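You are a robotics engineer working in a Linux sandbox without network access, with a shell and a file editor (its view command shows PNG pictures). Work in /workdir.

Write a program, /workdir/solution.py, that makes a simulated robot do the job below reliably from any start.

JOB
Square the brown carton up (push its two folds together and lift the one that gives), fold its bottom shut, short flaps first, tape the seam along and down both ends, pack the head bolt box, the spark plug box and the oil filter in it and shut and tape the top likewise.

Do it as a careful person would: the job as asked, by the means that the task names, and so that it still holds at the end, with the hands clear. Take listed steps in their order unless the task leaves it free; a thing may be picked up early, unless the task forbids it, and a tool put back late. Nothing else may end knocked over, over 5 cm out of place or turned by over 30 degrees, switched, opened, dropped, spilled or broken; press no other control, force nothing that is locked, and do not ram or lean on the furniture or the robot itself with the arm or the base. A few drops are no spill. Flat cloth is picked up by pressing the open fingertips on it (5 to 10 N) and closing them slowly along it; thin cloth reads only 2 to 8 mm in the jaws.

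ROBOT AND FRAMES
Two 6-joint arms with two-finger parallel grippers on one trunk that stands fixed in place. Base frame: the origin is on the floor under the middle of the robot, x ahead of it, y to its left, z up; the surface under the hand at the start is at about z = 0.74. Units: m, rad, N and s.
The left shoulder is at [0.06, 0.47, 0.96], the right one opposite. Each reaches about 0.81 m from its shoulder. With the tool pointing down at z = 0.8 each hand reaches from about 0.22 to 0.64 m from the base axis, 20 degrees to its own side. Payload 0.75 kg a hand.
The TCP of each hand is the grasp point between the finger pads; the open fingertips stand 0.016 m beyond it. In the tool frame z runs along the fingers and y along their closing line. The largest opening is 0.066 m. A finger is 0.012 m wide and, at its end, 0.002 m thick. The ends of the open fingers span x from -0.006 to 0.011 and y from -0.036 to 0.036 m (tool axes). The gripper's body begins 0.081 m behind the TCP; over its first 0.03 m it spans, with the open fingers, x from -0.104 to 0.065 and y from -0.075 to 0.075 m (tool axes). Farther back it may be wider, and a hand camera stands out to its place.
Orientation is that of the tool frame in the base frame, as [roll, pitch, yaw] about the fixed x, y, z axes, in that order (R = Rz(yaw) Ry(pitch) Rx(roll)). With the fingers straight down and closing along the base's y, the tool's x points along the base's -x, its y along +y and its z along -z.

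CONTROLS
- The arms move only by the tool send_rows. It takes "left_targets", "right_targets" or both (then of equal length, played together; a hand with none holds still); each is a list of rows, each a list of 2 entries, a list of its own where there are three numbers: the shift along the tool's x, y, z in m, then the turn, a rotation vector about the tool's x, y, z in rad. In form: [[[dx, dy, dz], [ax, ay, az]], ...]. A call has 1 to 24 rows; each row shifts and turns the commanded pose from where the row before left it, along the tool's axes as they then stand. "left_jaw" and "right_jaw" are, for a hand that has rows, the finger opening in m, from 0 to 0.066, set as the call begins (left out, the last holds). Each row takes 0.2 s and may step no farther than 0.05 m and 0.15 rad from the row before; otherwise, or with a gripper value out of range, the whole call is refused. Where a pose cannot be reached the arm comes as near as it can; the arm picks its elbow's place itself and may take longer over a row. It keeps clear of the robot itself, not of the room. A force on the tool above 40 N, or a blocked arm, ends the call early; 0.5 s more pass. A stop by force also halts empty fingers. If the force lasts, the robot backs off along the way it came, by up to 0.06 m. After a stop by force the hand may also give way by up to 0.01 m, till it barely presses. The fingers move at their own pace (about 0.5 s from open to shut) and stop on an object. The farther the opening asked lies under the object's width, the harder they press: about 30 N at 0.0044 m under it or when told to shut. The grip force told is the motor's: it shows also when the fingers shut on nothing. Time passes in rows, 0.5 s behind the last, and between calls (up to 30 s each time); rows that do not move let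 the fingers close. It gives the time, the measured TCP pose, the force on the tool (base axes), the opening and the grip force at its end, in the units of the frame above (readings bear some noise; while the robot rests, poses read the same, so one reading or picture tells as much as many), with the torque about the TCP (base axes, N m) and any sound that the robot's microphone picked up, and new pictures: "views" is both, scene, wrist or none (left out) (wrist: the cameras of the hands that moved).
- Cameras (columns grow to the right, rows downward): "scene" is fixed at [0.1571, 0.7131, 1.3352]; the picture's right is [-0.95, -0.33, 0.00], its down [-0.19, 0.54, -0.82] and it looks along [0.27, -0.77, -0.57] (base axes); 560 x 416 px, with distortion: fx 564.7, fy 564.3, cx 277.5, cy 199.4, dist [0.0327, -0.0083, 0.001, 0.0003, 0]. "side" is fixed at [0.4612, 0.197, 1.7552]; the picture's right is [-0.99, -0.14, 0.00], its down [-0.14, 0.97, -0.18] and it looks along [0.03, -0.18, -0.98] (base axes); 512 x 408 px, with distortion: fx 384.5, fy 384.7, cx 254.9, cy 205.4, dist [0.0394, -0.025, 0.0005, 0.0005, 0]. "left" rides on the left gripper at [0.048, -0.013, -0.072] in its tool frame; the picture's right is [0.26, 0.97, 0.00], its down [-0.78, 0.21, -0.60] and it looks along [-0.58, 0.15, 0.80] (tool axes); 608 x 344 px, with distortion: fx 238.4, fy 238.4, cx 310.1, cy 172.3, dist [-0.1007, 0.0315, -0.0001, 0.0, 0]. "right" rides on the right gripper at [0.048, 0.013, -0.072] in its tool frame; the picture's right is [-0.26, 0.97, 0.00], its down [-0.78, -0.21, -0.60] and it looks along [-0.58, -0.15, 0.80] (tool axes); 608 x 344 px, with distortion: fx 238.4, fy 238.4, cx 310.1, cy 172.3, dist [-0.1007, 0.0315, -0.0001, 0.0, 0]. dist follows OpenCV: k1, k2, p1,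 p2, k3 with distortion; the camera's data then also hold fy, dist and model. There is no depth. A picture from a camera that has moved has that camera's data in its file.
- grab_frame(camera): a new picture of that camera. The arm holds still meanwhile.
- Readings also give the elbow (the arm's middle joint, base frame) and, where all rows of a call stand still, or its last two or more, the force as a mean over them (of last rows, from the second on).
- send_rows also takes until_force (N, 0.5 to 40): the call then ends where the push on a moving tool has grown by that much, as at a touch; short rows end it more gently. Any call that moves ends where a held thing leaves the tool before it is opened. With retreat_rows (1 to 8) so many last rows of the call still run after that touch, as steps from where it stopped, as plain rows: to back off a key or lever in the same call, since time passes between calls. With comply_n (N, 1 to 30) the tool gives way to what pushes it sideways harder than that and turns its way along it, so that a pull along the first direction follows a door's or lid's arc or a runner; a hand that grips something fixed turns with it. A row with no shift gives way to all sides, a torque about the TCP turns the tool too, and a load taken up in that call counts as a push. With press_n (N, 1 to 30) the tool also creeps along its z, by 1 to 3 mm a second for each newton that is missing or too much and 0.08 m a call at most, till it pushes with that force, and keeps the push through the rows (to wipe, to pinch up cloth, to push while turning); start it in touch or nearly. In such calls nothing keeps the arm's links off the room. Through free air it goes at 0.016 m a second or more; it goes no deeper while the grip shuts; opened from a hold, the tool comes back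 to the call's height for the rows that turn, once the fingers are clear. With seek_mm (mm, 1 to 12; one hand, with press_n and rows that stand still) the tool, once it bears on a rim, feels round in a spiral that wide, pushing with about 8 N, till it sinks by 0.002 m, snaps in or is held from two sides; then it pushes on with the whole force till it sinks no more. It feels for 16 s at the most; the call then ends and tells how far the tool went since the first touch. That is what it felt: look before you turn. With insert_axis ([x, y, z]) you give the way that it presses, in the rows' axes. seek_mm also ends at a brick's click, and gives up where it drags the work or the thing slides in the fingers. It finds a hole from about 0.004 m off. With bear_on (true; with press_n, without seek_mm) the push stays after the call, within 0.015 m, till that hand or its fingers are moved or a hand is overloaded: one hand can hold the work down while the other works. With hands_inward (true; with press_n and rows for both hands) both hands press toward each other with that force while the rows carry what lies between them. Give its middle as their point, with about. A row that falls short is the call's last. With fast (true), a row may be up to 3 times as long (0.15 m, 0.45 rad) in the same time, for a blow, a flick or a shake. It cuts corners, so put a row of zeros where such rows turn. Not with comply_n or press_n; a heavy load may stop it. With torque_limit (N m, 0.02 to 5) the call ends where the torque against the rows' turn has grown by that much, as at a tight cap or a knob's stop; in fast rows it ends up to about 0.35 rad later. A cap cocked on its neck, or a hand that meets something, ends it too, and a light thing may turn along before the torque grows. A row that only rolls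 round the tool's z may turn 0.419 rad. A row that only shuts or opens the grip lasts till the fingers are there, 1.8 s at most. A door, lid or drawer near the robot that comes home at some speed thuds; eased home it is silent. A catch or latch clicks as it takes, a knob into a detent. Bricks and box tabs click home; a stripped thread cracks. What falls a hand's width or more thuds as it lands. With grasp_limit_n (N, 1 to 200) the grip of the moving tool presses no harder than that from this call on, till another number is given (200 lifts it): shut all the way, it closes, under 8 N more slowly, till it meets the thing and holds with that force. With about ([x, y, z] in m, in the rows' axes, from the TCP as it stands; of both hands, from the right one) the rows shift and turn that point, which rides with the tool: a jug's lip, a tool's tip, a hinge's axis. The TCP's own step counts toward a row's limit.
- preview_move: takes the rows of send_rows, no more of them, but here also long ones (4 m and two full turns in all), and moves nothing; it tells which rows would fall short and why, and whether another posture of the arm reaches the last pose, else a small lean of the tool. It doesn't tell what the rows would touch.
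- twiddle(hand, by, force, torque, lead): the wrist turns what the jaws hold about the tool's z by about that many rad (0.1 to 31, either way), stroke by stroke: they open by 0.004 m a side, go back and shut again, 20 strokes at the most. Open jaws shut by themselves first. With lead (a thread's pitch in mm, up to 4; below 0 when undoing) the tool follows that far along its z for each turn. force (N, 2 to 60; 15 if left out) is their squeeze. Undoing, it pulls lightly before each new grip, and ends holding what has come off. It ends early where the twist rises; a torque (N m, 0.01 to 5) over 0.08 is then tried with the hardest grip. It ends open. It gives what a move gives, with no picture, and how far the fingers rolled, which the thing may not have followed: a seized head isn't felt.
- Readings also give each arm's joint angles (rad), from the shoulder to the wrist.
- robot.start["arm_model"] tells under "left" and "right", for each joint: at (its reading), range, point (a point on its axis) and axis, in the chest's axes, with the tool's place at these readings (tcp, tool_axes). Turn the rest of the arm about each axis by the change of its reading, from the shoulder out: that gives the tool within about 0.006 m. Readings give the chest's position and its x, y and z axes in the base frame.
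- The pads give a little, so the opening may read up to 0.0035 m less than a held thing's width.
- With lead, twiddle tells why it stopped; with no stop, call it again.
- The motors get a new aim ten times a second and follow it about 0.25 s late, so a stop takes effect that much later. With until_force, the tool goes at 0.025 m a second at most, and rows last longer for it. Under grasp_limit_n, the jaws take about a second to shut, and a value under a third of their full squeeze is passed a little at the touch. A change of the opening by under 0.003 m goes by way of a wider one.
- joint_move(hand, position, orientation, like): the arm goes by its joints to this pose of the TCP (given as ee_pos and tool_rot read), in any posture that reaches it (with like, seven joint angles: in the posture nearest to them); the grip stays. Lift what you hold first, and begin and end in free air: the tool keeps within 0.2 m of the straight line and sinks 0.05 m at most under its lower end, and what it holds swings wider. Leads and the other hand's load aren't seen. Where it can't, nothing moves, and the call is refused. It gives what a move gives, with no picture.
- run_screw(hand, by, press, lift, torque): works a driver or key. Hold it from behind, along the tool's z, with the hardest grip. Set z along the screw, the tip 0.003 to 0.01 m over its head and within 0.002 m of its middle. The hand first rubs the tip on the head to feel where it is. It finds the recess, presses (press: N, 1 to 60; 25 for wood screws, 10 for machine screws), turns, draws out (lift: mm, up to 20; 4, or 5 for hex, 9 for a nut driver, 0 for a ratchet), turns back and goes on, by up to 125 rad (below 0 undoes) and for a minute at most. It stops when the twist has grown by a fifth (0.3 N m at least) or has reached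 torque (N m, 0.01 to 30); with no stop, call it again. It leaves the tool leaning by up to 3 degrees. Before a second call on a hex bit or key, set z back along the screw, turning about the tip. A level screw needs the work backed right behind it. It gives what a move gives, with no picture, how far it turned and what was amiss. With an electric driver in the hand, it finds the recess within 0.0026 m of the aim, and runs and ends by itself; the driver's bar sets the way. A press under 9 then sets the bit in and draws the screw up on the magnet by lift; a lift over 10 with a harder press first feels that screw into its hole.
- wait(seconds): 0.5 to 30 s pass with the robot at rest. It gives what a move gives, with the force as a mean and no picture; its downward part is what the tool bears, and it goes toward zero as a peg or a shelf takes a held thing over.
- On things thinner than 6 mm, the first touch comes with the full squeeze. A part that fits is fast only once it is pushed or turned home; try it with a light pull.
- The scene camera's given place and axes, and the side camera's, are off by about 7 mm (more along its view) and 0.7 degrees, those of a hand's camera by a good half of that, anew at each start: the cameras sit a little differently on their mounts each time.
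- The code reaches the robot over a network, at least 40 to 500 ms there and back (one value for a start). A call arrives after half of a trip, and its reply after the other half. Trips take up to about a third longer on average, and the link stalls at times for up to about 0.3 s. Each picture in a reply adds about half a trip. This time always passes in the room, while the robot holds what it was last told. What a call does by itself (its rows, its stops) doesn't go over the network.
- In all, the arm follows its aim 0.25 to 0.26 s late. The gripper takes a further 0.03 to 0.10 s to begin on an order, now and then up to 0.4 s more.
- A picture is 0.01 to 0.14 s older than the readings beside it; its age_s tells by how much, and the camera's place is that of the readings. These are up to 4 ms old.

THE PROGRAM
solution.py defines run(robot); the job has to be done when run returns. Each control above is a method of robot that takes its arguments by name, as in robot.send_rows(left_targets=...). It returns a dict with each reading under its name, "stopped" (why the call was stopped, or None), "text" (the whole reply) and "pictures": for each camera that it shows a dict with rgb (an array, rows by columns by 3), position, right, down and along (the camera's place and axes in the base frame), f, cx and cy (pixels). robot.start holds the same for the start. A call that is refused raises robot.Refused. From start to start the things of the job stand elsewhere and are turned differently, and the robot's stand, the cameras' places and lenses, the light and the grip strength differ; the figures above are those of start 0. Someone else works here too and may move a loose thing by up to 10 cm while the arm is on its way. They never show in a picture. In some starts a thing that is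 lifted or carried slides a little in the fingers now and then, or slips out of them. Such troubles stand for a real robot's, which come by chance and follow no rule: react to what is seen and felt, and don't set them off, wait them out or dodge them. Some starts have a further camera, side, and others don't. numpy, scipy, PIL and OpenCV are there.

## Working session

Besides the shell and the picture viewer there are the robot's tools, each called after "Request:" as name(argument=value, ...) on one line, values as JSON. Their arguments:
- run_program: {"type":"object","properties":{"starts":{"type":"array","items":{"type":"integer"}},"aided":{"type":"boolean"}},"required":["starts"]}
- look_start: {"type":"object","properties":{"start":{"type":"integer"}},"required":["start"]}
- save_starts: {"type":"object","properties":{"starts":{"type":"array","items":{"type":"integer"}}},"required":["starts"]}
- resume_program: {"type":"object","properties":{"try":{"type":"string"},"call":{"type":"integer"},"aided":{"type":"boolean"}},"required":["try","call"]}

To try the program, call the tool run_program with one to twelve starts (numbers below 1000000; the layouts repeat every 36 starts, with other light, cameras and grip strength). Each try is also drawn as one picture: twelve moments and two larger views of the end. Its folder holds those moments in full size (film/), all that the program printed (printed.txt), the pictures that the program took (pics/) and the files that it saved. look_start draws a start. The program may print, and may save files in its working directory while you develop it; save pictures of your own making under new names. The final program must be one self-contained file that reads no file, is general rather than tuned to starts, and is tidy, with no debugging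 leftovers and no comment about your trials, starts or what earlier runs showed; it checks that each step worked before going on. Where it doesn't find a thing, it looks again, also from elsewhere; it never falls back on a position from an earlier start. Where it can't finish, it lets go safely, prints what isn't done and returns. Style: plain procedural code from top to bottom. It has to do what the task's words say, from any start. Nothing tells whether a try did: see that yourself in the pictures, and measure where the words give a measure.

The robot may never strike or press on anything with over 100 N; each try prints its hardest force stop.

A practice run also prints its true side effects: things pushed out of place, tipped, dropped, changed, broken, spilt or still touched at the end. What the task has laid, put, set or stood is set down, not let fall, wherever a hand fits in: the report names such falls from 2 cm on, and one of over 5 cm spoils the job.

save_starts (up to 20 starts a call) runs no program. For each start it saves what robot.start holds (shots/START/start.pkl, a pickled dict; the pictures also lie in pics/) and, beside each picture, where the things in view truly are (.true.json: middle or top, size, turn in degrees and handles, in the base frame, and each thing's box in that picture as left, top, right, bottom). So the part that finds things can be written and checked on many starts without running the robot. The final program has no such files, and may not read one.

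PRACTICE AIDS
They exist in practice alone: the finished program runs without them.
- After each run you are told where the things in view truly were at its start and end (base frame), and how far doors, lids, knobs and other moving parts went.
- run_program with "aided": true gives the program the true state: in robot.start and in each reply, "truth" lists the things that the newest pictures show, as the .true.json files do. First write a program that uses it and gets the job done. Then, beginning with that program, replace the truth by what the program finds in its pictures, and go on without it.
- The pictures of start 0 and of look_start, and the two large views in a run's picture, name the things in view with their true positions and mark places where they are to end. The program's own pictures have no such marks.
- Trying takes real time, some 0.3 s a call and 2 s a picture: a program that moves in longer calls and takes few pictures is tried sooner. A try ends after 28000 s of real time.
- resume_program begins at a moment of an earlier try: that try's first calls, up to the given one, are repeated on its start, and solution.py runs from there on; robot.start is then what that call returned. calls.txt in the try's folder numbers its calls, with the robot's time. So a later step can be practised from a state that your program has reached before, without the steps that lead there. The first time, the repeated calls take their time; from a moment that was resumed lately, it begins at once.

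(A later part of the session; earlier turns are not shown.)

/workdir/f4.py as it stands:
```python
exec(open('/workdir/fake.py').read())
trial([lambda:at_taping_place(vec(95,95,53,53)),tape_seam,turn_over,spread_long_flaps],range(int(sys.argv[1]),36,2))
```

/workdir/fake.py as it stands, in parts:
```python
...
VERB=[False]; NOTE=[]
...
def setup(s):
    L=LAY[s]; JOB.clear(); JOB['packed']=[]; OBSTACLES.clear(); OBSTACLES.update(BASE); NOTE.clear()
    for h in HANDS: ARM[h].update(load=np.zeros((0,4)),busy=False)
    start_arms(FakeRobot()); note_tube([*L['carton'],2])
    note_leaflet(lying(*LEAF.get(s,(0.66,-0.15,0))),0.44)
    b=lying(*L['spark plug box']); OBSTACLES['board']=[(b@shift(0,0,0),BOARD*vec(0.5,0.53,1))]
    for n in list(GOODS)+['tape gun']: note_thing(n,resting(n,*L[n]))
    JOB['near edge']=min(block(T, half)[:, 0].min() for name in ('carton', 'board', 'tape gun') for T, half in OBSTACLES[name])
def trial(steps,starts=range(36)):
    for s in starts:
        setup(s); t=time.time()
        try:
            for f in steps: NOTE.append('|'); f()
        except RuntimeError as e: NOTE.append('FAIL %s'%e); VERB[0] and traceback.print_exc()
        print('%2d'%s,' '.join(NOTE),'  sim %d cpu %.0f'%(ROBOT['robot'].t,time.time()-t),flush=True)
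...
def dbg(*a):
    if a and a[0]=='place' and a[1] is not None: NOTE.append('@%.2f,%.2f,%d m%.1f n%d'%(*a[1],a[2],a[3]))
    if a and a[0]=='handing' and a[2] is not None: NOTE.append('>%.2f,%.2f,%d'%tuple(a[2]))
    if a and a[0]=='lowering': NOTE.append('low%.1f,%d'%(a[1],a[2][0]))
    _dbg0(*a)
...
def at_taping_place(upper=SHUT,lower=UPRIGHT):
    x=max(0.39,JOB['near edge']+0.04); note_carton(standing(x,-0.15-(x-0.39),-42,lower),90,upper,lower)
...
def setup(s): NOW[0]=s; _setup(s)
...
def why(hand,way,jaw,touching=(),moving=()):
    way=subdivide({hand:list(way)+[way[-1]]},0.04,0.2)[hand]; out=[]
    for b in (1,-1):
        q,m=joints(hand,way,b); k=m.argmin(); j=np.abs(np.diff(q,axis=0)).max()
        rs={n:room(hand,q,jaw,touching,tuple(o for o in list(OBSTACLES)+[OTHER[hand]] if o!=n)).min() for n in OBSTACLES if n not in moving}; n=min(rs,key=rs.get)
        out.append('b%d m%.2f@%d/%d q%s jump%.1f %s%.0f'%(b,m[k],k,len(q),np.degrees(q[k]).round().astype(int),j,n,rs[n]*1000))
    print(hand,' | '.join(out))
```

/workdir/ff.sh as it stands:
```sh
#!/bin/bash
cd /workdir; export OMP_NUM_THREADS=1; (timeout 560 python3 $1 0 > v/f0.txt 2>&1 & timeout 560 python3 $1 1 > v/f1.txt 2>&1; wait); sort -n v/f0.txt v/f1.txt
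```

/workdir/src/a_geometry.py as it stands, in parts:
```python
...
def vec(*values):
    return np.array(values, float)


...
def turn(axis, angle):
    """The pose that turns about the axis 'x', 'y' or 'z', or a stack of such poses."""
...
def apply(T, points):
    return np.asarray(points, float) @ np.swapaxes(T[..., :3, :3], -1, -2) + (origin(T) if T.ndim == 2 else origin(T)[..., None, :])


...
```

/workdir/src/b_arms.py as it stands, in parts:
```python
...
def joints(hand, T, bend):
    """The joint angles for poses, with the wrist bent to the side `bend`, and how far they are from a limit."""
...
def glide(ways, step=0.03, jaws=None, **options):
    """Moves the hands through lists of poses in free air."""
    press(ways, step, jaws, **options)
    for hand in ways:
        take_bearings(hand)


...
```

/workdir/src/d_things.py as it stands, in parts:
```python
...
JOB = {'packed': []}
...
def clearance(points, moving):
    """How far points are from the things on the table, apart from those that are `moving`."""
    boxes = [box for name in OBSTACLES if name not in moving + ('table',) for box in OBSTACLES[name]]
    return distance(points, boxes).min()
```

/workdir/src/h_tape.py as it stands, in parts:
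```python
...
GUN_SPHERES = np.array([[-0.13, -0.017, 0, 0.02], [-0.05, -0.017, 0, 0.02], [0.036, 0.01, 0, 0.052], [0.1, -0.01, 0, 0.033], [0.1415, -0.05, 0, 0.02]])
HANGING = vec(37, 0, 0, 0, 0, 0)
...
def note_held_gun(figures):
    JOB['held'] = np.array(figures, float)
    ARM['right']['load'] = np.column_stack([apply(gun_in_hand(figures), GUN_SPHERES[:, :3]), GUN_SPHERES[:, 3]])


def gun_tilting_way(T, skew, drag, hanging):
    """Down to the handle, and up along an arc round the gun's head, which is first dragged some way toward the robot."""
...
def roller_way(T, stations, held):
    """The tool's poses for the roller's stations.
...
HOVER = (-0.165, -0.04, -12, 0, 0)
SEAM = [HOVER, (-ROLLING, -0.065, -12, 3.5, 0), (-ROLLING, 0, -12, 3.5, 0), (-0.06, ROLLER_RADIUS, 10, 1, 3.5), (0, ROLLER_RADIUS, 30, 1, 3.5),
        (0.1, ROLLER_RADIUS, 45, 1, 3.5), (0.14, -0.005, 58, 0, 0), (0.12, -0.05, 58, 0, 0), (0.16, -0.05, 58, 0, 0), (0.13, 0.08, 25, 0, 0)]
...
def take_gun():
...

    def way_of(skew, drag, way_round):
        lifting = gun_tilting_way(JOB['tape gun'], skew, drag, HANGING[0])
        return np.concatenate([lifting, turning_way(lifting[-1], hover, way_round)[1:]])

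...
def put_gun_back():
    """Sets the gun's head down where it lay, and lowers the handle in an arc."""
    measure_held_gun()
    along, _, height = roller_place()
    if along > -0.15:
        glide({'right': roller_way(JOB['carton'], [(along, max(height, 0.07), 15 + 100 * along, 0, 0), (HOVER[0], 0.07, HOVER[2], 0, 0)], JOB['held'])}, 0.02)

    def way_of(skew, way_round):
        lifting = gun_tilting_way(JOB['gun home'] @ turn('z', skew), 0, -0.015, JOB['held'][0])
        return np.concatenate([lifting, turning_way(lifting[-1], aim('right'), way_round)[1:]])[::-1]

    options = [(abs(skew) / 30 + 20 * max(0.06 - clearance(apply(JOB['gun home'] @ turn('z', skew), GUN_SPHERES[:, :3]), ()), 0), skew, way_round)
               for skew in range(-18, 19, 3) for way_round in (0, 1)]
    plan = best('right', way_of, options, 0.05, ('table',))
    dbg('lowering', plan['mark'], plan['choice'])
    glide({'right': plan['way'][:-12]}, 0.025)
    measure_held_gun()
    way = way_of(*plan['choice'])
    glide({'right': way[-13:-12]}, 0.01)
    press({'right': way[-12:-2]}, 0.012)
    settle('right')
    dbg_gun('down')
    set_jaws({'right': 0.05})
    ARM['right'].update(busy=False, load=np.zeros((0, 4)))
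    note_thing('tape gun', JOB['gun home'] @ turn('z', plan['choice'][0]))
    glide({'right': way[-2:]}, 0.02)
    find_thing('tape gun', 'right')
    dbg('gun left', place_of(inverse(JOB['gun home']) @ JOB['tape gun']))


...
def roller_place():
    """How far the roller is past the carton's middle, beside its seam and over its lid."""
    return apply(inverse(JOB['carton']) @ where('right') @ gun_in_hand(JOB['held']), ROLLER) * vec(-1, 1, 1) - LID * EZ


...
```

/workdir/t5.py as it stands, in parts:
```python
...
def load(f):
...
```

```bash
cd /workdir && cat src/i_packing.py src/e_looking.py
```

```text
# ---------------------------------------------------------------- packing
#
# Only the right hand reaches down into the carton, so the left hand first brings within its reach what lies beyond.

# Where each part goes on the carton's floor (x, y, yaw), clear of the short flaps' sweep, and how far the hand leans there.
BERTHS = {'head bolt box': (0.044, 0, 90, -16), 'spark plug box': (-0.029, -0.041, 0, -18), 'oil filter': (-0.012, 0.03, 90, 0)}
PACKING_PLACE = vec(0.41, -0.21, -90)


def grip_on(name, turned, pitch=0):
    """The tool's pose in a part's frame, with the fingers across its width."""
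    return fingertip(shift(0, 0, GOODS[name][1][2] * (0.35 if name == 'oil filter' else 0.25)) @ pointing(turned, 90 - pitch))


def jaw_for(name):
    return min(GOODS[name][1][1] + 0.018, WIDE)


def carrying_way(start, end, way_round, height):
    """Down to the tool's pose `start`, up, across while turning about the upright, down to `end` and up again."""
    turning = (heading(axis(end, 1)) - heading(axis(start, 1))) % 360 - 360 * way_round
    places = np.linspace(origin(start), origin(end), 7) * vec(1, 1, 0) + height * EZ
    across = at(places, turn('z', np.linspace(0, turning, 7)) @ np.array([start] * 4 + [turn('z', -turning) @ end] * 3))
    return np.concatenate([shift(0, 0, vec(0.09, 0.045, 0, 0.02)) @ start, across, shift(0, 0, vec(0.012, 0, 0.03)) @ end, across[-1:]])


def berth(name, T):
    x, y, yaw, lean = BERTHS[name]
    return T @ shift(x, y, 2 * CARD - LID + GOODS[name][1][1] / 2 * abs(sin(lean))) @ turn('z', yaw) @ turn('x', lean)


def turns_for(name):
    return range(0, 360, 45 if name == 'oil filter' else 180)


def plan_packing(name, place, T):
    """The right hand's plan for taking a part from a place into the carton at T."""
    def way_of(turned, facing, way_round):
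        over_the_rim = T[2, 3] + LID + FLAP + 0.02 + grip_on(name, 0)[2, 3]
        return carrying_way(resting(name, *place) @ grip_on(name, turned), berth(name, T) @ grip_on(name, facing), way_round, over_the_rim)

    options = [(0.55, *choice) for choice in product(turns_for(name), (0, 180), (0, 1))]
    return best('right', way_of, options, jaw_for(name), ('table', 'board', 'carton'), (name,))


def plan_bringing(name, place):
    """The left hand's plan for taking a part to another place on the table."""
    def way_of(turned, pitch, way_round):
        start, end = [T @ grip_on(name, turned, pitch) for T in (JOB[name], resting(name, *place))]
        return carrying_way(start, end, way_round, max(start[2, 3], end[2, 3]) + 0.075)

    options = [(abs(pitch) / 200, turned, pitch, way_round) for turned in turns_for(name) for pitch in (0, 20, -20, 38, -38) for way_round in (0, 1)]
    return best('left', way_of, options, jaw_for(name), ('table', 'board'), (name,))


def plan_handing_over(name, T):
    """A mark for getting a part into the carton at T, and the place to which it first has to be brought, if any."""
    top, chosen = plan_packing(name, place_of(JOB[name]), T)['mark'] * 1.3, None
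    places = np.array(list(product(np.arange(JOB['near edge'] + 0.035, 0.46, 0.02), T[1, 3] + np.arange(0.15, 0.3, 0.015), range(0, 360, 45))))
    feet = apply(lying(*places.T), np.array(list(product(np.linspace(-1, 1, 5), (-1, 1), (0,)))) * GOODS[name][1] / 2)
    from_board = distance(feet - 0.005 * EZ, [(board, half + EZ) for board, half in OBSTACLES['board']])
    others = [box for other in OBSTACLES if other not in (name, 'table', 'board') for box in OBSTACLES[other]]
    places = places[((from_board.min(1) > 0.008) | (from_board.max(1) < -0.008)) & (distance(feet + 0.015 * EZ, others).min(1) > 0.025)
                    & (feet[..., 0].min(1) > JOB['near edge'] - 0.015)]
    places = places[np.linalg.norm(places[:, :2] - SHOULDER['right'][:2], axis=1) < 0.565]
    costs = np.linalg.norm(places[:, :2] - vec(0.33, T[1, 3] + 0.22), axis=1) + 0.03 * np.abs(sin(places[:, 2] - heading(axis(T, 1))))
    for tried, place in enumerate(places[np.argsort(costs)][:120]):
        if top > 0.38 - tried / 600:
            break
        mark = plan_packing(name, place, T)['mark']
        mark = min(mark, plan_bringing(name, place)['mark']) if mark > top else mark
        if mark > top:
            top, chosen = mark, place
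    return top, chosen


def packing_mark(T):
    """How well the parts can be got into the carton if it stands at T."""
    standing_now = OBSTACLES['carton']
    OBSTACLES['carton'] = carton_boxes(T, JOB['square'], JOB['upper'], JOB['lower'])
    mark = 1
    for name in GOODS:
        if name not in JOB['packed'] and mark > 0:
            mark = min(mark, 2.5 * plan_handing_over(name, T)[0])
    OBSTACLES['carton'] = standing_now
    return mark


def move_part(name, hand, plan):
    """Picks a part up, carries it, and lets go of it once it is felt to rest on something."""
    way = plan['way']
    approach({hand: plan})
    glide({hand: way[1:2]}, 0.02)
    settle(hand)
    check_thing(name, hand)
    glide({hand: way[2:3]}, 0.01)
    settle(hand)
    set_jaws({hand: 0})
    wait(0.5)
    dbg_part(name, hand, 'gripped')
    width = opening(hand)
    if abs(width + 0.002 - GOODS[name][1][1]) > 0.006:
        raise RuntimeError('the %s is not in the fingers' % name)
    ARM[hand].update(busy=True, load=np.array([[0, 0, 0.008, 0.02]]))
    glide({hand: way[3:11]}, 0.02)
    settle(hand)
    dbg_part(name, hand, 'carried')
    glide({hand: [shift(0.05 * EZ) @ way[12]]}, 0.015)
    settle(hand)
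    press({hand: way[11:12]}, 0.008)
    if opening(hand) < width - 0.01:
        raise RuntimeError('the %s has slipped out of the fingers' % name)
    met = feel({hand: -EZ}, 0.03, 0.003, 0.002)
    dbg_part(name, hand, 'down %s' % [round(1000 * (T[2, 3] - way[12][2, 3])) for T in met.values()])
    set_jaws({hand: width + 0.011})
    ARM[hand].update(busy=False, load=np.zeros((0, 4)))
    glide({hand: way[13:]}, 0.012)
    dbg_part(name, hand, 'left')


def pack(name):
    for _ in range(4):
        find_thing(name, 'right' if JOB[name][1, 3] < 0.06 else 'left')
        mark, place = plan_handing_over(name, JOB['carton'])
        dbg('handing', mark, place)
        if mark < 0.05:
            bring_carton([packing_mark], PACKING_PLACE)
        elif place is None:
            move_part(name, 'right', plan_packing(name, place_of(JOB[name]), JOB['carton']))
            note_thing(name, resting(name, *place_of(berth(name, JOB['carton']))))
            JOB['packed'].append(name)
            del OBSTACLES[name]
            return
        else:
            move_part(name, 'left', plan_bringing(name, place))
            note_thing(name, resting(name, *place))
            park('left')
    raise RuntimeError('the %s cannot be brought within reach' % name)


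def make_ready_for_packing():
    spread_long_flaps()
    bring_carton([packing_mark], PACKING_PLACE)
# ---------------------------------------------------------------- finding the things

AREA = {'left': vec(0.47, 0.17, 0), 'right': vec(0.47, -0.47, 0)}


def viewpoints(hand, target, span):
    """Joint angles at which a hand's camera sees a target from above, clear of its fingers."""
    R = pointing(*np.array(list(product(range(-150, 181, 30), (85, 68, 52, 38), range(0, 360, 45)))).T)
    sight, lens = np.moveaxis(apply(R, [(-0.40, 0.11 * SIDE[hand], 0.91), (0.048, -0.013 * SIDE[hand], -0.072)]), 1, 0)
    T = (shift(target - span * sight - lens) @ R)[sight[:, 2] < -0.6]
    q, margin = [np.concatenate(both) for both in zip(joints(hand, T, 1), joints(hand, T, -1))]
    q = q[margin > 0.15]
    q = q[room(hand, q, WIDE, moving=(OTHER[hand],) * (not ARM[OTHER[hand]]['busy'])) > 0.04]
    return q if len(q) > 12 or span > 0.7 else viewpoints(hand, target, span + 0.05)


def look(hand, target, span, earlier=(), steep=0.5, toward=0 * EZ):
    """Takes a picture of a target from a handy place, unlike those of the earlier views and with nothing in between."""
    q = viewpoints(hand, target, span)
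    lens = apply(forward(hand, q)[0], [(0.048, 0, -0.072)])[:, 0]
    sight = unit(target - lens)
    line = lens[:, None] + (target - lens)[:, None] * np.linspace(0, 0.85, 8)[:, None]
    cost = np.abs(q - ARM[hand]['q']).max(1) + 1.5 * (q[:, 4] * bend_of(hand) < 0) + 8 * steep * (1 + sight[:, 2])
    cost += 40 * np.maximum(0.08 - distance_to_arm(line, OTHER[hand]).min(1), 0)
    cost += 3 * (room(hand, q, WIDE) < 0.04) - 20 * np.minimum(sight @ toward, 0.5)
    if 'carton' in JOB and distance(target, [(JOB['carton'], vec(LONG, SHORT, 0.25) / 2)]) > 0.01:
        cost += 100 * np.maximum(0.04 - distance(line, OBSTACLES['carton']).min(1), 0)
    for view in earlier:
        cost += 15 * np.maximum(sight @ unit(target - origin(eye(view))) - 0.75, 0)
    for k in np.argsort(cost)[:4]:
        try:
            travel(hand, q[k])
            break
        except RuntimeError as trouble:
            print('Taking another viewpoint:', trouble)
    return take(hand)


def tour(hand, target):
    """Six pictures of a target, in postures as unlike as can be."""
    q = viewpoints(hand, target, 0.35)
    q = q[room(hand, q, WIDE) > 0.045]
    traits = np.column_stack([2 * q[:, :3], 0.6 * forward(hand, q)[0][:, :3, :3].reshape(-1, 9), 0.5 * np.sign(q[:, 4])])
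    chosen = [np.abs(q - ARM[hand]['q']).sum(1).argmin()]
    while len(chosen) < 6:
        chosen.append(np.linalg.norm(traits[:, None] - traits[chosen], axis=-1).min(1).argmax())
    views = []
    while chosen:
        k = chosen.pop(np.abs(q[chosen] - ARM[hand]['q']).max(1).argmin())
        try:
            travel(hand, q[k])
        except RuntimeError as trouble:
            print('Leaving out a viewpoint:', trouble)
        views.append(take(hand))
    return views


def calibrate(views, place):
    """Fits the flat carton's place, the arms' joint offsets and the cameras' mounts to the views.

    Takes them into use, and says so, if the pictures agree with them.
    """
    names = HANDS + ('scene',)
    arm = [0.02, 0.02, 0.02, 0.04, 0.04, 0.06] + [0.004] * 3 + [0.007] * 3
    spread = [0.03, 0.03, 5] + arm + arm + [0.001] * 6 + [0.007, 0.007] + [0.012] * 4

    def errors(figures):
        return dict(zip(names, figures[3:].reshape(3, 2, 6)))

    figures, _, share = fit(lambda figures: tube_shape([*figures[:3], 2]), views, np.r_[place, np.zeros(36)], spread, (30, 20, 12, 6, 3, 3),
                            lambda figures: [eye(view, *errors(figures)[view['name']]) for view in views])
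    dbg('calibrated', figures[:3], share, figures[3:] * 1000)
    if share < 0.85:
        return False
    for name, (offset, correction) in errors(figures).items():
        CAMERA[name]['correction'] = correction
        if name in HANDS:
            ARM[name]['offset'] = offset
            take_bearings(name)
            ARM[name]['aim'] = where(name)
    note_tube([*figures[:3], 2])
    return True


def survey():
    """Finds the flat carton, calibrates on it, and finds the parts and the tape gun."""
    OBSTACLES['unknown things'] = [(shift(0.45, 0, TABLE), vec(0.3, 0.8, 0.07))]
    note_leaflet(lying(0.58, 0, 0), 3)
    middle = vec(0.43, -0.15, TABLE)
    views = []
    for _ in range(4):
        for hand in HANDS:
            park(hand)
        scene = take('scene')
        for hand in HANDS:
            views.append(look(hand, middle, 0.45, views))
            park(hand)
        place = search(tube_shape((0, 0, 0, 2)), [scene] + views[-2:], vec(0.43, -0.12, -90), (0.2, 0.24), np.arange(-63, 64, 9), 0.02)
        taken = [scene]
        for hand in HANDS:
            taken += tour(hand, origin(on_its_side(*place, 2)))
            park(hand)
        if calibrate(taken, place):
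            break
    else:
        raise RuntimeError('the flat carton was not found')
    beyond = vec(0.72, -0.15, 0)
    taken.append(look('right', beyond + 0.82 * EZ, 0.42, steep=0))
    leaflet = search(leaflet_shape(lying(0, 0, 0)), taken, beyond, (0.18, 0.24), np.arange(-21, 22, 7), 0.02)
    dbg_leaflet(leaflet, taken)
    note_leaflet(lying(*leaflet) @ shift(-0.01, 0, 0), 0.44)
    park('right')
    overview = [scene, look('left', AREA['left'] + TABLE * EZ, 0.42, steep=1)]
    for name in GOODS:
        overview = find_thing(name, 'left', overview)
    bolts, can = origin(JOB['head bolt box']), origin(JOB['oil filter'])
    board = lying(*((bolts + can) / 2)[:2], heading(can - bolts) + 90)
    OBSTACLES['board'] = [(board, BOARD * vec(0.5, 0.53, 1))]
    find_thing('tape gun', 'right', [scene, look('right', AREA['right'] + TABLE * EZ, 0.4, steep=1)])
    del OBSTACLES['unknown things']
    JOB['near edge'] = min(block(T, half)[:, 0].min() for name in ('carton', 'board', 'tape gun') for T, half in OBSTACLES[name])


def resting(name, x, y, yaw):
    """The frame of a part or of the gun when it lies at a place."""
    if name == 'tape gun':
        return lying(x, y, yaw, TABLE + GUN_HEIGHT)
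    under = OBSTACLES.get('board', OBSTACLES['table']) + [(JOB['carton'], vec(LONG, SHORT, 0.3) / 2)]
    return lying(x, y, yaw, TABLE + BOARD[2] * (distance(vec(x, y, TABLE), under) < 0.005))


def thing_shape(name, T):
    return gun_shape(T) if name == 'tape gun' else good_shape(name, T)


def spot_thing(name, views, guess, reach):
    """Where a part or the gun best matches the views, and whether the newest of them show it surely."""
    yaws = np.zeros(1) if name == 'oil filter' else np.arange(-180, 180, 15)
    place = search(thing_shape(name, at(resting(name, *guess)[2, 3] * EZ, np.eye(4))), views, guess, reach, yaws, 0.012)
    height = resting(name, *place)[2, 3]
    place, doubt, share = fit(lambda place: thing_shape(name, lying(*place, height)), [view for view in views if view['name'] in HANDS][-2:],
                              place, (0.01, 0.01, 8), (8, 5, 3))
    dbg_thing(name, place, doubt, share)
    return place, share > 0.6 and doubt[:2].max() < 0.0012 and (name == 'oil filter' or doubt[2] < 1.5)


def find_thing(name, hand, views=()):
    """Finds a part or the gun in the views at hand, or else by looking closer and all round. Gives the views."""
    views = list(views)
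    known = name in JOB
    guess = place = place_of(JOB[name]) if known else AREA[hand]
    for corner in ((0, 0), (0, 0), (0, 0), (-1, -1), (0, 0), (1, 1), (0, 0), (-1, 1), (0, 0), (1, -1), (0, 0)):
        if views:
            place, sure = spot_thing(name, views[-3:], guess, 0.12 if known and len(views) < 3 else 0.28)
            if sure:
                note_thing(name, resting(name, *place))
                return views
        if any(corner):
            views.append(look(hand, vec(*(guess[:2] + 0.1 * vec(*corner)), TABLE), 0.42))
        else:
            views.append(look(hand, vec(*place[:2], TABLE + 0.03), 0.27, [view for view in views[-2:] if view['name'] == hand]))
    raise RuntimeError('the %s was not found' % name)


def check_thing(name, hand):
    """Takes a last look from where the hand is, and objects if a part or the gun has been moved."""
    points = probes(thing_shape(name, JOB[name]))
    for view in (take(hand), take('scene')):
        value, visible = seen_as(view, *points[0][:2])
        dbg('LAST LOOK', name, view['name'], (value * visible).sum() / max(visible.sum(), 1), visible.mean())
        if visible.mean() > 0.3 and (value * visible).sum() > 0.45 * visible.sum():
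            return
    raise RuntimeError('the %s has been moved' % name)


def find_carton(shape_of, guesses, spread):
    """The figures, beginning with x, y and yaw, of the carton's shape, starting from the likeliest of some guesses."""
    views = []
    target = origin(JOB['carton']) + 0.02 * EZ
    for _ in range(4):
        for hand in HANDS:
            if not ARM[hand]['busy']:
                views.append(look(hand, target, 0.33, views[-3:], steep=0.15))
        latest = views[-2:] + [take('scene')]
        results = [fit(shape_of, latest, guesses[0], spread, (16, 8, 4, 3))]
        for guess in guesses:
            if max(share for _, _, share in results) < 0.85:
                place = search(shape_of(np.r_[0, 0, 0, guess[3:]]), latest, np.array(guess[:3]), 0.14, np.arange(-50, 51, 10), 0.02)
                results.append(fit(shape_of, latest, np.r_[place, guess[3:]], spread, (16, 8, 4, 3)))
        figures, doubt, share = max(results, key=lambda result: result[2])
        dbg_carton(figures, doubt, share, len(results))
        if share > 0.7 and doubt[:2].max() < 0.002:
            return figures
        target[:2] = figures[:2]
    raise RuntimeError('the carton was not found as it should be')


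def find_tube():
    x, y, yaw, square = JOB['tube']
    guesses = [(x, y, yaw, angle) for angle in (square, 2, 30, 55, 80)]
    note_tube(find_carton(tube_shape, guesses, (0.02, 0.02, 6, 15)))


def find_standing():
    lower = JOB['lower']

    def state(figures):
        return standing(*figures[:3], lower), figures[3], figures[4:], lower

    guess = np.r_[place_of(JOB['carton']), JOB['square'], JOB['upper']]
    note_carton(*state(find_carton(lambda figures: carton_shape(*state(figures)), [guess], [0.02, 0.02, 6, 5] + [12] * 4)))


def check_carton(*cameras):
    """Takes a last look from where the hands are, and objects if the carton has been moved."""
    views = [take(name) for name in cameras + ('scene',)]
    known = place_of(JOB['carton'])
    about_origin = inverse(lying(*known, 0)) @ JOB['carton']

    def shape_of(place):
        return carton_shape(lying(*place, 0) @ about_origin, JOB['square'], JOB['upper'], JOB['lower'])

    place, _, share = fit(shape_of, views, known, (0.01, 0.01, 4), (14, 6, 4))
    if share < 0.5:
        place = search(shape_of((0, 0, 0)), views, known, 0.12, np.arange(-30, 31, 10), 0.02)
        place, _, share = fit(shape_of, views, place, (0.02, 0.02, 6), (16, 8, 4))
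    dbg_check(place - known, share)
    if share > 0.5 and (np.linalg.norm(place[:2] - known[:2]) > 0.007 or abs(place[2] - known[2]) > 4):
        note_carton(lying(*place, 0) @ about_origin, JOB['square'], JOB['upper'], JOB['lower'])
        raise RuntimeError('the carton has been moved')
```

```bash
cd /workdir && cat > f5.py <<'E'
exec(open('/workdir/fake.py').read())
VERB[0]=True
trial([lambda:at_taping_place(vec(95,95,53,53)),tape_seam],[0])
E
OMP_NUM_THREADS=1 python3 f5.py 2>&1 | tail -30; cat off2.py | head -40; cat dev/hooks.py
```

```text
Traceback (most recent call last):
  File "<string>", line 58, in trial
  File "/workdir/src/h_tape.py", line 272, in tape_seam
    put_gun_back()
    ~~~~~~~~~~~~^^
  File "/workdir/src/h_tape.py", line 118, in put_gun_back
    glide({'right': roller_way(JOB['carton'], [(along, max(height, 0.07), 15 + 100 * along, 0, 0), (HOVER[0], 0.07, HOVER[2], 0, 0)], JOB['held'])}, 0.02)
    ~~~~~^^^^^^^^^^^^^^^^^^^^^^^^^^^^^^^^^^^^^^^^^^^^^^^^^^^^^^^^^^^^^^^^^^^^^^^^^^^^^^^^^^^^^^^^^^^^^^^^^^^^^^^^^^^^^^^^^^^^^^^^^^^^^^^^^^^^^^^^^^^^^^^^^
  File "/workdir/src/b_arms.py", line 208, in glide
    press(ways, step, jaws, **options)
    ~~~~~^^^^^^^^^^^^^^^^^^^^^^^^^^^^^
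  File "/workdir/src/b_arms.py", line 201, in press
    raise RuntimeError('the %s arm cannot follow its way' % hand)
RuntimeError: the right arm cannot follow its way
place None 0.9927 0
approach {right:(1 (-9 0.17 1))}
approach {left:(0.8059 ())}
 0 | | 1.0 0.8 FAIL the right arm cannot follow its way   sim 102 cpu 1
import glob,pickle,json,sys,time
OFFLINE=True; RESUME=None
for _f_ in sorted(glob.glob('/workdir/src/*.py')): exec(compile(open(_f_).read(),_f_,'exec'))
exec(open('/workdir/dev/hooks.py').read())
np.set_printoptions(suppress=True,precision=3,linewidth=220)
def montage(ims,cols,scale=1,name='a'):
    h=max(i.shape[0] for i in ims); w=max(i.shape[1] for i in ims); ims=[np.pad(i,((0,h-i.shape[0]),(0,w-i.shape[1]),(0,0))) for i in ims]
    ims+=[ims[0]*0]*(-len(ims)%cols); M=np.vstack([np.hstack(ims[i:i+cols]) for i in range(0,len(ims),cols)])
    cv2.imwrite(f'/workdir/v/{name}.png',cv2.resize(M[:,:,::-1],None,fx=scale,fy=scale,interpolation=cv2.INTER_AREA if scale<1 else cv2.INTER_CUBIC))
import pickle, base64, time, traceback, sys
DEV = {'log': None, 'n': 0, 'truth': {}, 't0': time.time()}
def _f(v):
    if isinstance(v, np.ndarray):
        if v.shape == (4, 4): return 'T(%s|%s)' % (np.round(origin(v), 3), np.round(Rotation.from_matrix(v[:3, :3]).as_euler('xyz', degrees=True)).astype(int))
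        return np.array2string(v, precision=3, suppress_small=True, max_line_width=300)
    if isinstance(v, (float, np.floating)): return '%.4g' % v
    if isinstance(v, (tuple, list)): return '(' + ' '.join(_f(x) for x in v) + ')'
    if isinstance(v, dict): return '{' + ' '.join('%s:%s' % (k, _f(x)) for k, x in v.items()) + '}'
    return str(v)
def dbg(*a):
    if DEV['log'] is None: DEV['log'] = open('log.txt', 'w') if 'OFFLINE' not in globals() else sys.stdout
    print(*[_f(x) for x in a], file=DEV['log'], flush=True)
def dbg_reply(paths):
    r = ROBOT['reply']
    extra = [l.split(' (the readings')[0] for l in r['text'].split('\n') if l and not l.startswith(('left_', 'right_', 'clock', 'chest', 'right joints', 'left joints', 'stops so'))]
    s = '  .%d t%.0f' % (DEV['n'], r['clock'])
    for h in paths:
        DEV.setdefault('loads', []).append((h, joints(h, ARM[h]['command'], bend_of(h))[0], motor_joints(h, r), r[h + '_ft_force'], r[h + '_wrist_torque'], DEV['n']))
        m = where(h); a = forward(h, ARM[h]['q'])[0]
        s += ' %s %s e%s r%s F%s g%.1f' % (h[0], np.round(origin(m), 3), np.round((origin(m) - origin(a)) * 1000).astype(int), np.round(np.degrees(rotation_vector(m @ inverse(a)))).astype(int), np.round(r[h + '_ft_force']).astype(int), r[h + '_finger_gap'] * 1000)
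    dbg(s, *extra)
class Counter:
    def __init__(s, r): s._r = r
    def __getattr__(s, k):
        v = getattr(s._r, k)
        if k in ('start', 'Refused'): return v
        def f(*a, **kw):
            DEV['n'] += 1; r = v(*a, **kw)
            DEV['fresh'] = {t['name']: t for t in r.get('truth') or []} or DEV.get('fresh', {})
            DEV['truth'].update(DEV['fresh'])
            return r
        return f
STATE = ('ARM', 'OBSTACLES', 'CAMERA', 'JOB')
def dbg_mark(name):
    st = {k: globals()[k] for k in STATE if k in globals()}
    st.update(n=DEV['n'], name=name, truth=DEV['truth'], reply={k: v for k, v in ROBOT['reply'].items() if k not in ('pictures', 'truth')})
    pickle.dump(st, open('mark_%s.pkl' % name, 'wb')); dbg('MARK', name, DEV['n'], 'real %.0f s' % (time.time() - DEV['t0']), 'cpu %.0f' % time.process_time())
def dbg_begin(robot):
    DEV['truth'].update({t['name']: t for t in robot.start.get('truth') or []})
    start_arms(Counter(robot))
    if not RESUME: return None
    st = min((pickle.loads(base64.b64decode(r)) for r in RESUME), key=lambda st: np.abs(vec(*st['reply']['left_ee_pos'], *st['reply']['right_ee_pos']) - vec(*robot.start['left_ee_pos'], *robot.start['right_ee_pos'])).sum()); DEV['n'] = st['n']; DEV['truth'].update(st['truth']); ROBOT['reply'] = st['reply']
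    for k in STATE:
        if k in st: globals()[k].clear(); globals()[k].update(st[k])
    return st['name']
def dbg_truth(tag='', cam='side'):
    """an extra picture, only for the truth"""
    try: r = ROBOT['robot'].grab_frame(camera=cam)
    except Exception: r = ROBOT['robot'].grab_frame(camera='scene')
    dbg_state(tag)
def dbg_state(tag=''):
    T = DEV.get('fresh', {}); c = T.get('brown carton', {})
    dbg('##', tag, c.get('centre'), c.get('yaw'), c.get('tilt'), ' '.join('%s=%d' % (''.join(w[0] for w in n[13:].replace(' flap', '').replace('bottom', 'B').replace('top', 'T').split()), t['now']) for n, t in sorted(T.items()) if 'now' in t))
def dbg_view(view): DEV.setdefault('views', []).append(dict({k: v for k, v in view.items() if k != 'colours'}, n=DEV['n'], truth=DEV.get('fresh')))
def dbg_draw(shape, view, T, edge, k=2):
    im = cv2.resize(view['rgb'], None, fx=k, fy=k, interpolation=cv2.INTER_CUBIC)
    for _, c in shape:
        n = len(c) // 2
        for i, j in [(a + o, (a + 1) % n + o) for o in (0, n) for a in range(n)] + ([(a, a + n) for a in range(n)] if n == 4 else []):
            P = np.linspace(c[i], c[j], 8)
            if (((P - origin(T)) @ axis(T, 2)) > 0.02).all():
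                cv2.polylines(im, [np.clip((distort(view, flatten(T, P)) + 0.5) * k * 16 - 8, -1e5, 1e5).astype(np.int32)], False, (0, 255, 255), 1, cv2.LINE_AA, 4)
    if edge is not None:
        for p, e in zip(edge[3], misses(shape, [view], [T], [edge])[0]): cv2.circle(im, tuple(((p + 0.5) * k).astype(int).tolist()), 2, (0, 0, 255) if abs(e) < 2 else (255, 0, 0), -1)
    return im
def dbg_fit(shape, views, eyes, edges): DEV['fit'] = (shape, views, eyes, edges)
def dbg_ims(k=2):
    shape, views, eyes, edges = DEV['fit']
    return [dbg_draw(shape, *a, k) for a in zip(views, eyes, edges)]
def dbg_gauge():
    return DEV.get('gauge', np.eye(4))
def dbg_save(tag):
    if 'OFFLINE' in globals(): return
    DEV['k'] = DEV.get('k', 0) + 1
    ims = dbg_ims(1); h = max(i.shape[0] for i in ims)
    cv2.imwrite('fit_%03d_%s.jpg' % (DEV['n'], tag.replace(' ', '')), np.hstack([np.pad(i, ((0, h - i.shape[0]), (0, 0), (0, 0))) for i in ims[-3:]])[:, :, ::-1])
def dbg_thing(name, place, doubt, share):
    t = DEV['truth'].get(name if name != 'tape gun' else 'red tape gun')
    dbg('THING', name, place, 'doubt', doubt * vec(1000, 1000, 1), 'share', share, 'true', t and (t['centre'], t['yaw'], t.get('tilt'))); dbg_save(name)
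def dbg_carton(figures, doubt, share, n):
    dbg('CARTON', figures, 'doubt', np.round(doubt * np.r_[1000, 1000, np.ones(len(doubt) - 2)], 1), 'share', share, 'fits', n); dbg_state(); dbg_save('carton')
def dbg_check(d, share):
    dbg('CHECK', d * vec(1000, 1000, 1), 'share', share); dbg_save('check')
def stages(robot, steps):
    at = dbg_begin(robot); names = [n for n, _ in steps]
    try:
        for n, f in steps[names.index(at) + 1 if at else 0:]:
            f(); dbg_mark(n)
    except Exception:
        dbg(traceback.format_exc()); print(traceback.format_exc()[-300:])
    pickle.dump(DEV.get('loads', []), open('loads.pkl', 'wb'))
    pickle.dump(DEV.get('views', [])[-40:], open('views.pkl', 'wb'))
def dbg_leaflet(place, views):
    t = DEV['truth'].get('leaflet')
    dbg('LEAFLET', place, origin(lying(*place) @ shift(0.0965, 0, 0))[:2], 'true', t and (t['centre'], t['yaw'] + 90), match(probes(leaflet_shape(lying(0, 0, 0))), lying(*place, 0)[None], views))
def dbg_gun(tag):
    dbg_truth(tag); g = DEV['fresh'].get('red tape gun')
    if not g: return
    W = where('right'); c, h = vec(*g['centre']), vec(*g['handles'][0]); I = inverse(W)
    s = '   gun in tool c %s h %s' % (np.round(apply(I, c) * 1000), np.round(apply(I, h) * 1000))
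    if 'held' in JOB:
        G = W @ gun_in_hand(JOB['held']); C = inverse(JOB['carton'])
        u = axis(JOB['carton'], 0); d = unit(c - h); y = unit(u - d * (u @ d)); a = np.arctan2(0.017, 0.094); gx = d * np.cos(a) - y * np.sin(a); gy = d * np.sin(a) + y * np.cos(a); ro = c + 0.1415 * gx - 0.05 * gy
        if 'gauge' not in JOB and 'brown carton left wall' in DEV['truth']:
            t = DEV['truth']['brown carton']; b = t['yaw'] + DEV['truth']['brown carton left wall']['now']
            JOB['gauge'] = (origin(JOB['carton']) - vec(*t['centre']) - 0.077 * vec(cos(b), sin(b), 0)) * vec(1, 1, 0)
        ro = ro + JOB.get('gauge', 0)
        f = lambda p: np.round((apply(C, p) * vec(-1, 1, 1) - LID * EZ) * 1000)
        s += ' roller true %s model %s lean %.0f model %.0f' % (f(ro), f(apply(G, ROLLER)), np.degrees(np.arctan2(gx @ u, -gx[2])), np.degrees(np.arctan2(axis(G, 0) @ u, -axis(G, 0)[2])))
    dbg(s, g['yaw'], g['tilt'])
def dbg_part(name, hand, tag):
    r = ROBOT['robot'].grab_frame(camera=hand); g = DEV['fresh'].get(name)
    if not g: dbg('PART', name, tag, 'unseen'); return
    c = vec(*g['centre']) + JOB.get('gauge', 0)
    dbg('PART', name[:5], hand, tag, g['centre'], g['yaw'], g.get('tilt'), 'in tool', np.round(apply(inverse(where(hand)), c) * 1000), 'in carton', np.round(apply(inverse(JOB['carton']), c) * 1000), 'gap', opening(hand) * 1000)
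```

```bash
cd /workdir && cat > f5.py <<'E'
exec(open('/workdir/fake.py').read())
setup(0); at_taping_place(vec(95,95,53,53)); T=JOB['carton']; note_held_gun(HANGING)
why('right',roller_way(T,SEAM,HANGING),0.02,('table',),('carton',))
q,m=joints('right',roller_way(T,SEAM,HANGING),1); print(np.degrees(q).round(),m)
for along in (0.14,0.07,0,-0.08,-0.165):
    print(along)
    for h in (0.03,0.05,0.07,0.1):
        print('  ',h,[round(joints('right',roller_way(T,[(along,h,lean,0,0)],HANGING),1)[1][0],2).item() for lean in (-12,0,15,30,45,58)])
E
OMP_NUM_THREADS=1 python3 f5.py 2>&1 | tail -50
```

```text
right b1 m0.24@31/32 q[ 84  20  36 -39  99  13] jump0.3 tape gun83 | b-1 m-0.08@8/32 q[  38   -3   79 -180  -66  168] jump6.1 tape gun83
[[  5.  21.  59.  33.  80. -39.]
 [  7.  16.  73.  39.  76. -38.]
 [  7.  18.  57.  38.  86. -30.]
 [ 38.  -3.  79.   0.  66. -12.]
 [ 70.   0.  81. -34.  71.  17.]
 [ 92.  22.  62. -50.  89.  29.]
 [101.  44.  41. -65. 102.  21.]
 [100.  40.  57. -64.  96.  31.]
 [102.  50.  39. -65. 102.  25.]
 [ 84.  20.  36. -39.  99.  13.]] [0.631 0.873 0.596 0.975 0.961 0.651 0.31  0.526 0.285 0.238]
0.14
   0.03 [0.96, 0.84, 0.69, 0.51, 0.31, 0.1]
   0.05 [0.86, 0.74, 0.57, 0.38, 0.15, -0.21]
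   0.07 [0.75, 0.62, 0.43, 0.2, -0.21, -0.27]
   0.1 [0.56, 0.39, 0.09, -0.26, -0.33, -0.36]
0.07
   0.03 [0.92, 0.88, 0.83, 0.74, 0.62, 0.53]
   0.05 [0.82, 0.78, 0.72, 0.67, 0.57, 0.5]
   0.07 [0.71, 0.66, 0.6, 0.55, 0.52, 0.47]
   0.1 [0.51, 0.44, 0.37, 0.32, 0.32, 0.35]
0
   0.03 [0.82, 0.85, 0.9, 0.87, 0.76, 0.67]
   0.05 [0.72, 0.75, 0.79, 0.81, 0.72, 0.64]
   0.07 [0.6, 0.63, 0.68, 0.74, 0.68, 0.61]
   0.1 [0.37, 0.4, 0.47, 0.55, 0.61, 0.57]
-0.08
   0.03 [0.61, 0.75, 0.9, 1.01, 0.93, 0.83]
   0.05 [0.49, 0.63, 0.8, 0.94, 0.89, 0.81]
   0.07 [0.33, 0.5, 0.68, 0.85, 0.85, 0.78]
   0.1 [-0.21, 0.22, 0.47, 0.68, 0.78, 0.74]
-0.165
   0.03 [0.15, 0.51, 0.81, 0.95, 0.96, 1.03]
   0.05 [-0.23, 0.36, 0.71, 0.97, 1.0, 1.0]
   0.07 [-0.32, 0.15, 0.58, 0.87, 1.03, 0.97]
   0.1 [-0.46, -0.29, 0.35, 0.71, 0.96, 0.93]
```

```bash
cd /workdir && python3 - <<'E'
import re
p='src/h_tape.py'; s=open(p).read()
s=s.replace("""    along, _, height = roller_place()
    if along > -0.15:
        glide({'right': roller_way(JOB['carton'], [(along, max(height, 0.07), 15 + 100 * along, 0, 0), (HOVER[0], 0.07, HOVER[2], 0, 0)], JOB['held'])}, 0.02)
""","""    along, beside, height = roller_place()
    if along > -0.16 and abs(beside) < 0.06:
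        stations = [(along, max(height, 0.06), 20, 0, 0), (HOVER[0], 0.05, 15, 0, 0)] if along > -0.11 else [HOVER]
        glide({'right': roller_way(JOB['carton'], stations, JOB['held'])}, 0.02)
""")
open(p,'w').write(s)
E
./ff.sh f4.py
```

```text
 0 | | 1.0 0.8 low0.8,-12 | @0.37,-0.05,-82 m0.5 n55 0.5/0.6 | 1.0/1.0   sim 260 cpu 5
 1 | | 1.0 0.8 low0.9,-18 | @0.37,-0.05,-82 m0.5 n55 0.5/0.6 | 1.0/1.0   sim 255 cpu 4
 2 | | 0.5 0.8 low0.4,15 | @0.37,-0.07,-74 m0.5 n62 0.5/0.6 | 1.0/1.0   sim 257 cpu 6
 3 | | 0.4 0.8 low-1.1,-3 FAIL the right arm cannot follow its way   sim 105 cpu 1
 4 | | 0.7 0.8 low0.5,-12 | @0.37,-0.05,-74 m0.6 n53 0.6/0.6 | 1.0/1.0   sim 255 cpu 4
 5 | | 0.6 0.8 low-1.1,0 FAIL the right arm cannot follow its way   sim 108 cpu 1
 6 | | 1.0 0.8 low1.0,-12 | @0.39,-0.07,-74 m0.4 n70 0.4/0.6 | 0.9/1.0   sim 259 cpu 6
 7 | | 0.9 0.8 low0.9,-18 | @0.37,-0.05,-82 m0.5 n55 0.5/0.6 | 1.0/1.0   sim 259 cpu 5
 8 | | 0.7 0.8 low0.3,-18 | @0.33,-0.09,-82 m0.5 n69 0.5/0.6 | 1.0/0.9   sim 254 cpu 7
 9 | | 0.6 0.8 low-2.5,0 FAIL the right arm cannot follow its way   sim 104 cpu 1
10 | | 1.0 0.8 low0.5,0 | @0.37,-0.07,-74 m0.5 n59 0.5/0.6 | 1.0/1.0   sim 259 cpu 6
11 | | 1.0 0.8 low-1.3,0 FAIL the right arm cannot follow its way   sim 106 cpu 0
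12 | | 1.0 0.8 low0.8,0 | @0.35,-0.15,-74 m0.4 n163 0.4/0.6 | 0.4/1.0   sim 255 cpu 49
13 | | 0.6 0.8 low0.2,6 | @0.33,-0.09,-82 m0.5 n69 0.5/0.6 | 1.0/0.9   sim 256 cpu 7
14 | | 1.0 0.8 low0.9,-18 | @0.37,-0.05,-82 m0.5 n55 0.5/0.6 | 1.0/1.0   sim 255 cpu 5
15 | | 1.0 0.8 low0.2,15 | @0.33,-0.09,-82 m0.5 n69 0.5/0.6 | 1.0/0.9   sim 255 cpu 7
16 | | 1.0 0.8 low-1.0,0 FAIL the right arm cannot follow its way   sim 106 cpu 1
17 | | 1.0 0.8 low0.4,0 | @0.35,-0.09,-82 m0.4 n68 0.5/0.6 | 0.8/1.0   sim 256 cpu 7
18 | | 1.0 0.8 low1.0,-18 | @0.37,-0.05,-82 m0.5 n55 0.5/0.6 | 1.0/1.0   sim 255 cpu 5
19 | | 1.0 0.8 low0.1,0 | @0.37,-0.05,-82 m0.5 n55 0.5/0.6 | 1.0/1.0   sim 256 cpu 5
20 | | 1.0 0.8 low0.1,0 | @0.37,-0.05,-82 m0.5 n55 0.5/0.6 | 1.0/1.0   sim 251 cpu 5
21 | | 0.9 0.8 low0.5,0 | @0.33,-0.15,-74 m0.3 n248 0.3/0.6 | 0.6/1.0   sim 258 cpu 24
22 | | 1.0 0.8 low0.4,-18 | @0.37,-0.05,-82 m0.5 n55 0.5/0.6 | 1.0/1.0   sim 254 cpu 5
23 | | 0.7 0.8 low0.6,15 | @0.35,-0.15,-58 m-0.0 n1583 0.0/0.6 | 1.0/1.0   sim 266 cpu 94
24 | | 0.7 0.8 low0.8,-18 | @0.39,-0.05,-74 m0.5 n58 0.5/0.6 | 1.0/1.0   sim 259 cpu 5
25 | | 1.0 0.8 low1.0,0 | @0.37,-0.05,-82 m0.5 n55 0.5/0.6 | 1.0/1.0   sim 258 cpu 5
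26 | | 1.0 0.8 low0.4,6 | @0.37,-0.11,-58 m0.1 n1583 0.1/0.4 | 0.9/1.0   sim 264 cpu 96
27 | | 0.7 0.8 low0.2,3 | @0.37,-0.05,-82 m0.5 n55 0.5/0.6 | 1.0/1.0   sim 257 cpu 5
28 | | 0.5 0.8 low-1.9,0 FAIL the right arm cannot follow its way   sim 105 cpu 1
29 | | 0.6 0.8 low0.7,-18 | @0.37,-0.05,-82 m0.5 n55 0.5/0.6 | 1.0/1.0   sim 256 cpu 5
30 | | 1.0 0.8 low-1.7,0 FAIL the right arm cannot follow its way   sim 104 cpu 1
31 | | 1.0 0.8 low-1.4,0 FAIL the right arm cannot follow its way   sim 106 cpu 0
32 | | 1.0 0.8 low1.0,-12 | @0.37,-0.07,-74 m0.5 n59 0.5/0.6 | 1.0/1.0   sim 257 cpu 6
33 | | 0.7 0.8 low-2.3,0 FAIL the right arm cannot follow its way   sim 104 cpu 0
34 | | 1.0 0.8 low0.5,6 | @0.39,-0.05,-82 m0.5 n58 0.5/0.6 | 0.7/1.0   sim 254 cpu 5
35 | | 0.4 0.8 low0.6,-18 | @0.33,-0.11,-82 m0.4 n74 0.4/0.6 | 0.8/0.9   sim 254 cpu 8
```

```bash
cd /workdir && python3 - <<'E'
p='src/h_tape.py'; s=open(p).read()
s=s.replace("""    def way_of(skew, way_round):
        lifting = gun_tilting_way(JOB['gun home'] @ turn('z', skew), 0, -0.015, JOB['held'][0])""","""    def way_of(skew, drag, way_round):
        lifting = gun_tilting_way(JOB['gun home'] @ turn('z', skew), 0, drag, JOB['held'][0])""")
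s=s.replace("""    options = [(abs(skew) / 30 + 20 * max(0.06 - clearance(apply(JOB['gun home'] @ turn('z', skew), GUN_SPHERES[:, :3]), ()), 0), skew, way_round)
               for skew in range(-18, 19, 3) for way_round in (0, 1)]
""","""    crowding = {skew: max(0.06 - clearance(apply(JOB['gun home'] @ turn('z', skew), GUN_SPHERES[:, :3]), ()), 0) for skew in range(-15, 16, 3)}
    options = [(abs(skew) / 25 + 20 * crowding[skew] + 3 * drag, skew, drag, way_round)
               for skew in crowding for drag in (0, 0.04, 0.08, 0.12, 0.17) for way_round in (0, 1)]
""")
open(p,'w').write(s)
p='fake.py'; s=open(p).read()
s=s.replace("NOTE.append('low%.1f,%d'%(a[1],a[2][0]))","NOTE.append('low%.1f,%d,%.2f'%(a[1],*a[2][:2]))")
open(p,'w').write(s)
E
cat > f4.py <<'E'
exec(open('/workdir/fake.py').read())
trial([lambda:at_taping_place(vec(95,95,53,53)),tape_seam],range(int(sys.argv[1]),36,2))
E
./ff.sh f4.py; python3 -c "
import pickle
L=pickle.load(open('/workdir/layouts.pkl','rb'))
for s in (0,1,3,9,12,21,23,26,33): print(s,{k[:6]:[round(float(x),2) for x in v] for k,v in L[s].items()})"
```

```text
 0 | | 1.0 0.8 low1.0,-15,0.00   sim 140 cpu 1
 1 | | 1.0 0.8 low0.8,-15,0.00   sim 140 cpu 1
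 2 | | 0.5 0.8 low0.4,15,0.00   sim 142 cpu 1
 3 | | 0.4 0.8 low0.5,-15,0.04   sim 135 cpu 1
 4 | | 0.7 0.8 low0.7,-15,0.00   sim 136 cpu 1
 5 | | 0.6 0.8 low0.7,-15,0.04   sim 139 cpu 1
 6 | | 1.0 0.8 low1.0,-12,0.00   sim 138 cpu 1
 7 | | 0.9 0.8 low0.8,-15,0.00   sim 141 cpu 1
 8 | | 0.7 0.8 low0.6,12,0.04   sim 142 cpu 1
 9 | | 0.6 0.8 low0.9,15,0.17   sim 140 cpu 1
10 | | 1.0 0.8 low1.0,0,0.04   sim 144 cpu 1
11 | | 1.0 0.8 low1.0,0,0.08   sim 142 cpu 0
12 | | 1.0 0.8 low0.9,0,0.00   sim 141 cpu 1
13 | | 0.6 0.8 low0.5,12,0.00   sim 142 cpu 1
14 | | 1.0 0.8 low0.8,-15,0.00   sim 136 cpu 1
15 | | 1.0 0.8 low0.7,6,0.04   sim 143 cpu 1
16 | | 1.0 0.8 low0.4,0,0.04   sim 142 cpu 1
17 | | 1.0 0.8 low0.5,0,0.00   sim 143 cpu 1
18 | | 1.0 0.8 low0.9,-15,0.00   sim 137 cpu 1
19 | | 1.0 0.8 low0.3,0,0.00   sim 143 cpu 1
20 | | 1.0 0.8 low1.0,0,0.08   sim 139 cpu 1
21 | | 0.9 0.8 low0.6,0,0.00   sim 144 cpu 1
22 | | 1.0 0.8 low0.8,-6,0.04   sim 139 cpu 1
23 | | 0.7 0.8 low0.6,15,0.00   sim 145 cpu 1
24 | | 0.7 0.8 low0.6,-15,0.00   sim 139 cpu 1
25 | | 1.0 0.8 low1.0,0,0.00   sim 145 cpu 1
26 | | 1.0 0.8 low0.6,12,0.00   sim 140 cpu 1
27 | | 0.7 0.8 low0.8,15,0.04   sim 139 cpu 1
28 | | 0.5 0.8 low0.8,15,0.12   sim 141 cpu 1
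29 | | 0.6 0.8 low0.6,-15,0.00   sim 138 cpu 1
30 | | 1.0 0.8 low0.2,0,0.08   sim 141 cpu 1
31 | | 1.0 0.8 low1.0,-6,0.08   sim 137 cpu 0
32 | | 1.0 0.8 low1.0,-12,0.00   sim 137 cpu 1
33 | | 0.7 0.8 low0.8,12,0.17   sim 140 cpu 1
34 | | 1.0 0.8 low0.7,9,0.00   sim 141 cpu 1
35 | | 0.4 0.8 low0.4,-15,0.00   sim 136 cpu 1
0 {'head b': [0.54, 0.26, -105.0], 'spark ': [0.47, 0.28, -105.0], 'oil fi': [0.39, 0.3, -105.0], 'order ': [0.46, 0.28, -105.0], 'carton': [0.43, -0.06, -100.0], 'tape g': [0.45, -0.38, -1.88]}
1 {'head b': [0.54, 0.24, 174.0], 'spark ': [0.55, 0.32, 174.0], 'oil fi': [0.56, 0.4, 174.0], 'order ': [0.55, 0.33, 174.0], 'carton': [0.42, -0.06, -68.0], 'tape g': [0.43, -0.43, -5.62]}
3 {'head b': [0.62, 0.18, -93.0], 'spark ': [0.54, 0.18, -93.0], 'oil fi': [0.46, 0.18, -93.0], 'order ': [0.54, 0.18, -93.0], 'carton': [0.38, -0.12, -86.0], 'tape g': [0.51, -0.47, -2.0]}
9 {'head b': [0.64, 0.11, -167.0], 'spark ': [0.62, 0.19, -167.0], 'oil fi': [0.6, 0.27, -167.0], 'carton': [0.48, -0.16, -76.5], 'tape g': [0.58, -0.46, 2.0]}
12 {'head b': [0.38, 0.08, 116.0], 'spark ': [0.46, 0.12, 116.0], 'oil fi': [0.53, 0.15, 116.0], 'order ': [0.46, 0.12, 116.0], 'carton': [0.4, -0.2, -93.0], 'tape g': [0.44, -0.6, 15.0]}
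21 {'head b': [0.41, 0.06, 78.0], 'spark ': [0.49, 0.04, 78.0], 'oil fi': [0.57, 0.03, 78.0], 'order ': [0.5, 0.04, 78.0], 'carton': [0.47, -0.21, -98.0], 'tape g': [0.45, -0.57, 1.0]}
23 {'head b': [0.38, 0.18, 19.0], 'spark ': [0.41, 0.1, 19.0], 'oil fi': [0.43, 0.03, 19.0], 'order ': [0.41, 0.1, 19.0], 'carton': [0.44, -0.19, -84.0], 'tape g': [0.43, -0.56, -11.25]}
26 {'head b': [0.42, 0.28, 64.0], 'spark ': [0.5, 0.25, 64.0], 'oil fi': [0.57, 0.21, 64.0], 'order ': [0.5, 0.24, 64.0], 'carton': [0.38, -0.12, -87.0], 'tape g': [0.43, -0.48, 3.75]}
33 {'head b': [0.48, 0.27, 45.0], 'spark ': [0.53, 0.21, 45.0], 'oil fi': [0.59, 0.15, 45.0], 'order ': [0.54, 0.21, 45.0], 'carton': [0.52, -0.14, -105.75], 'tape g': [0.57, -0.48, 1.88]}
```

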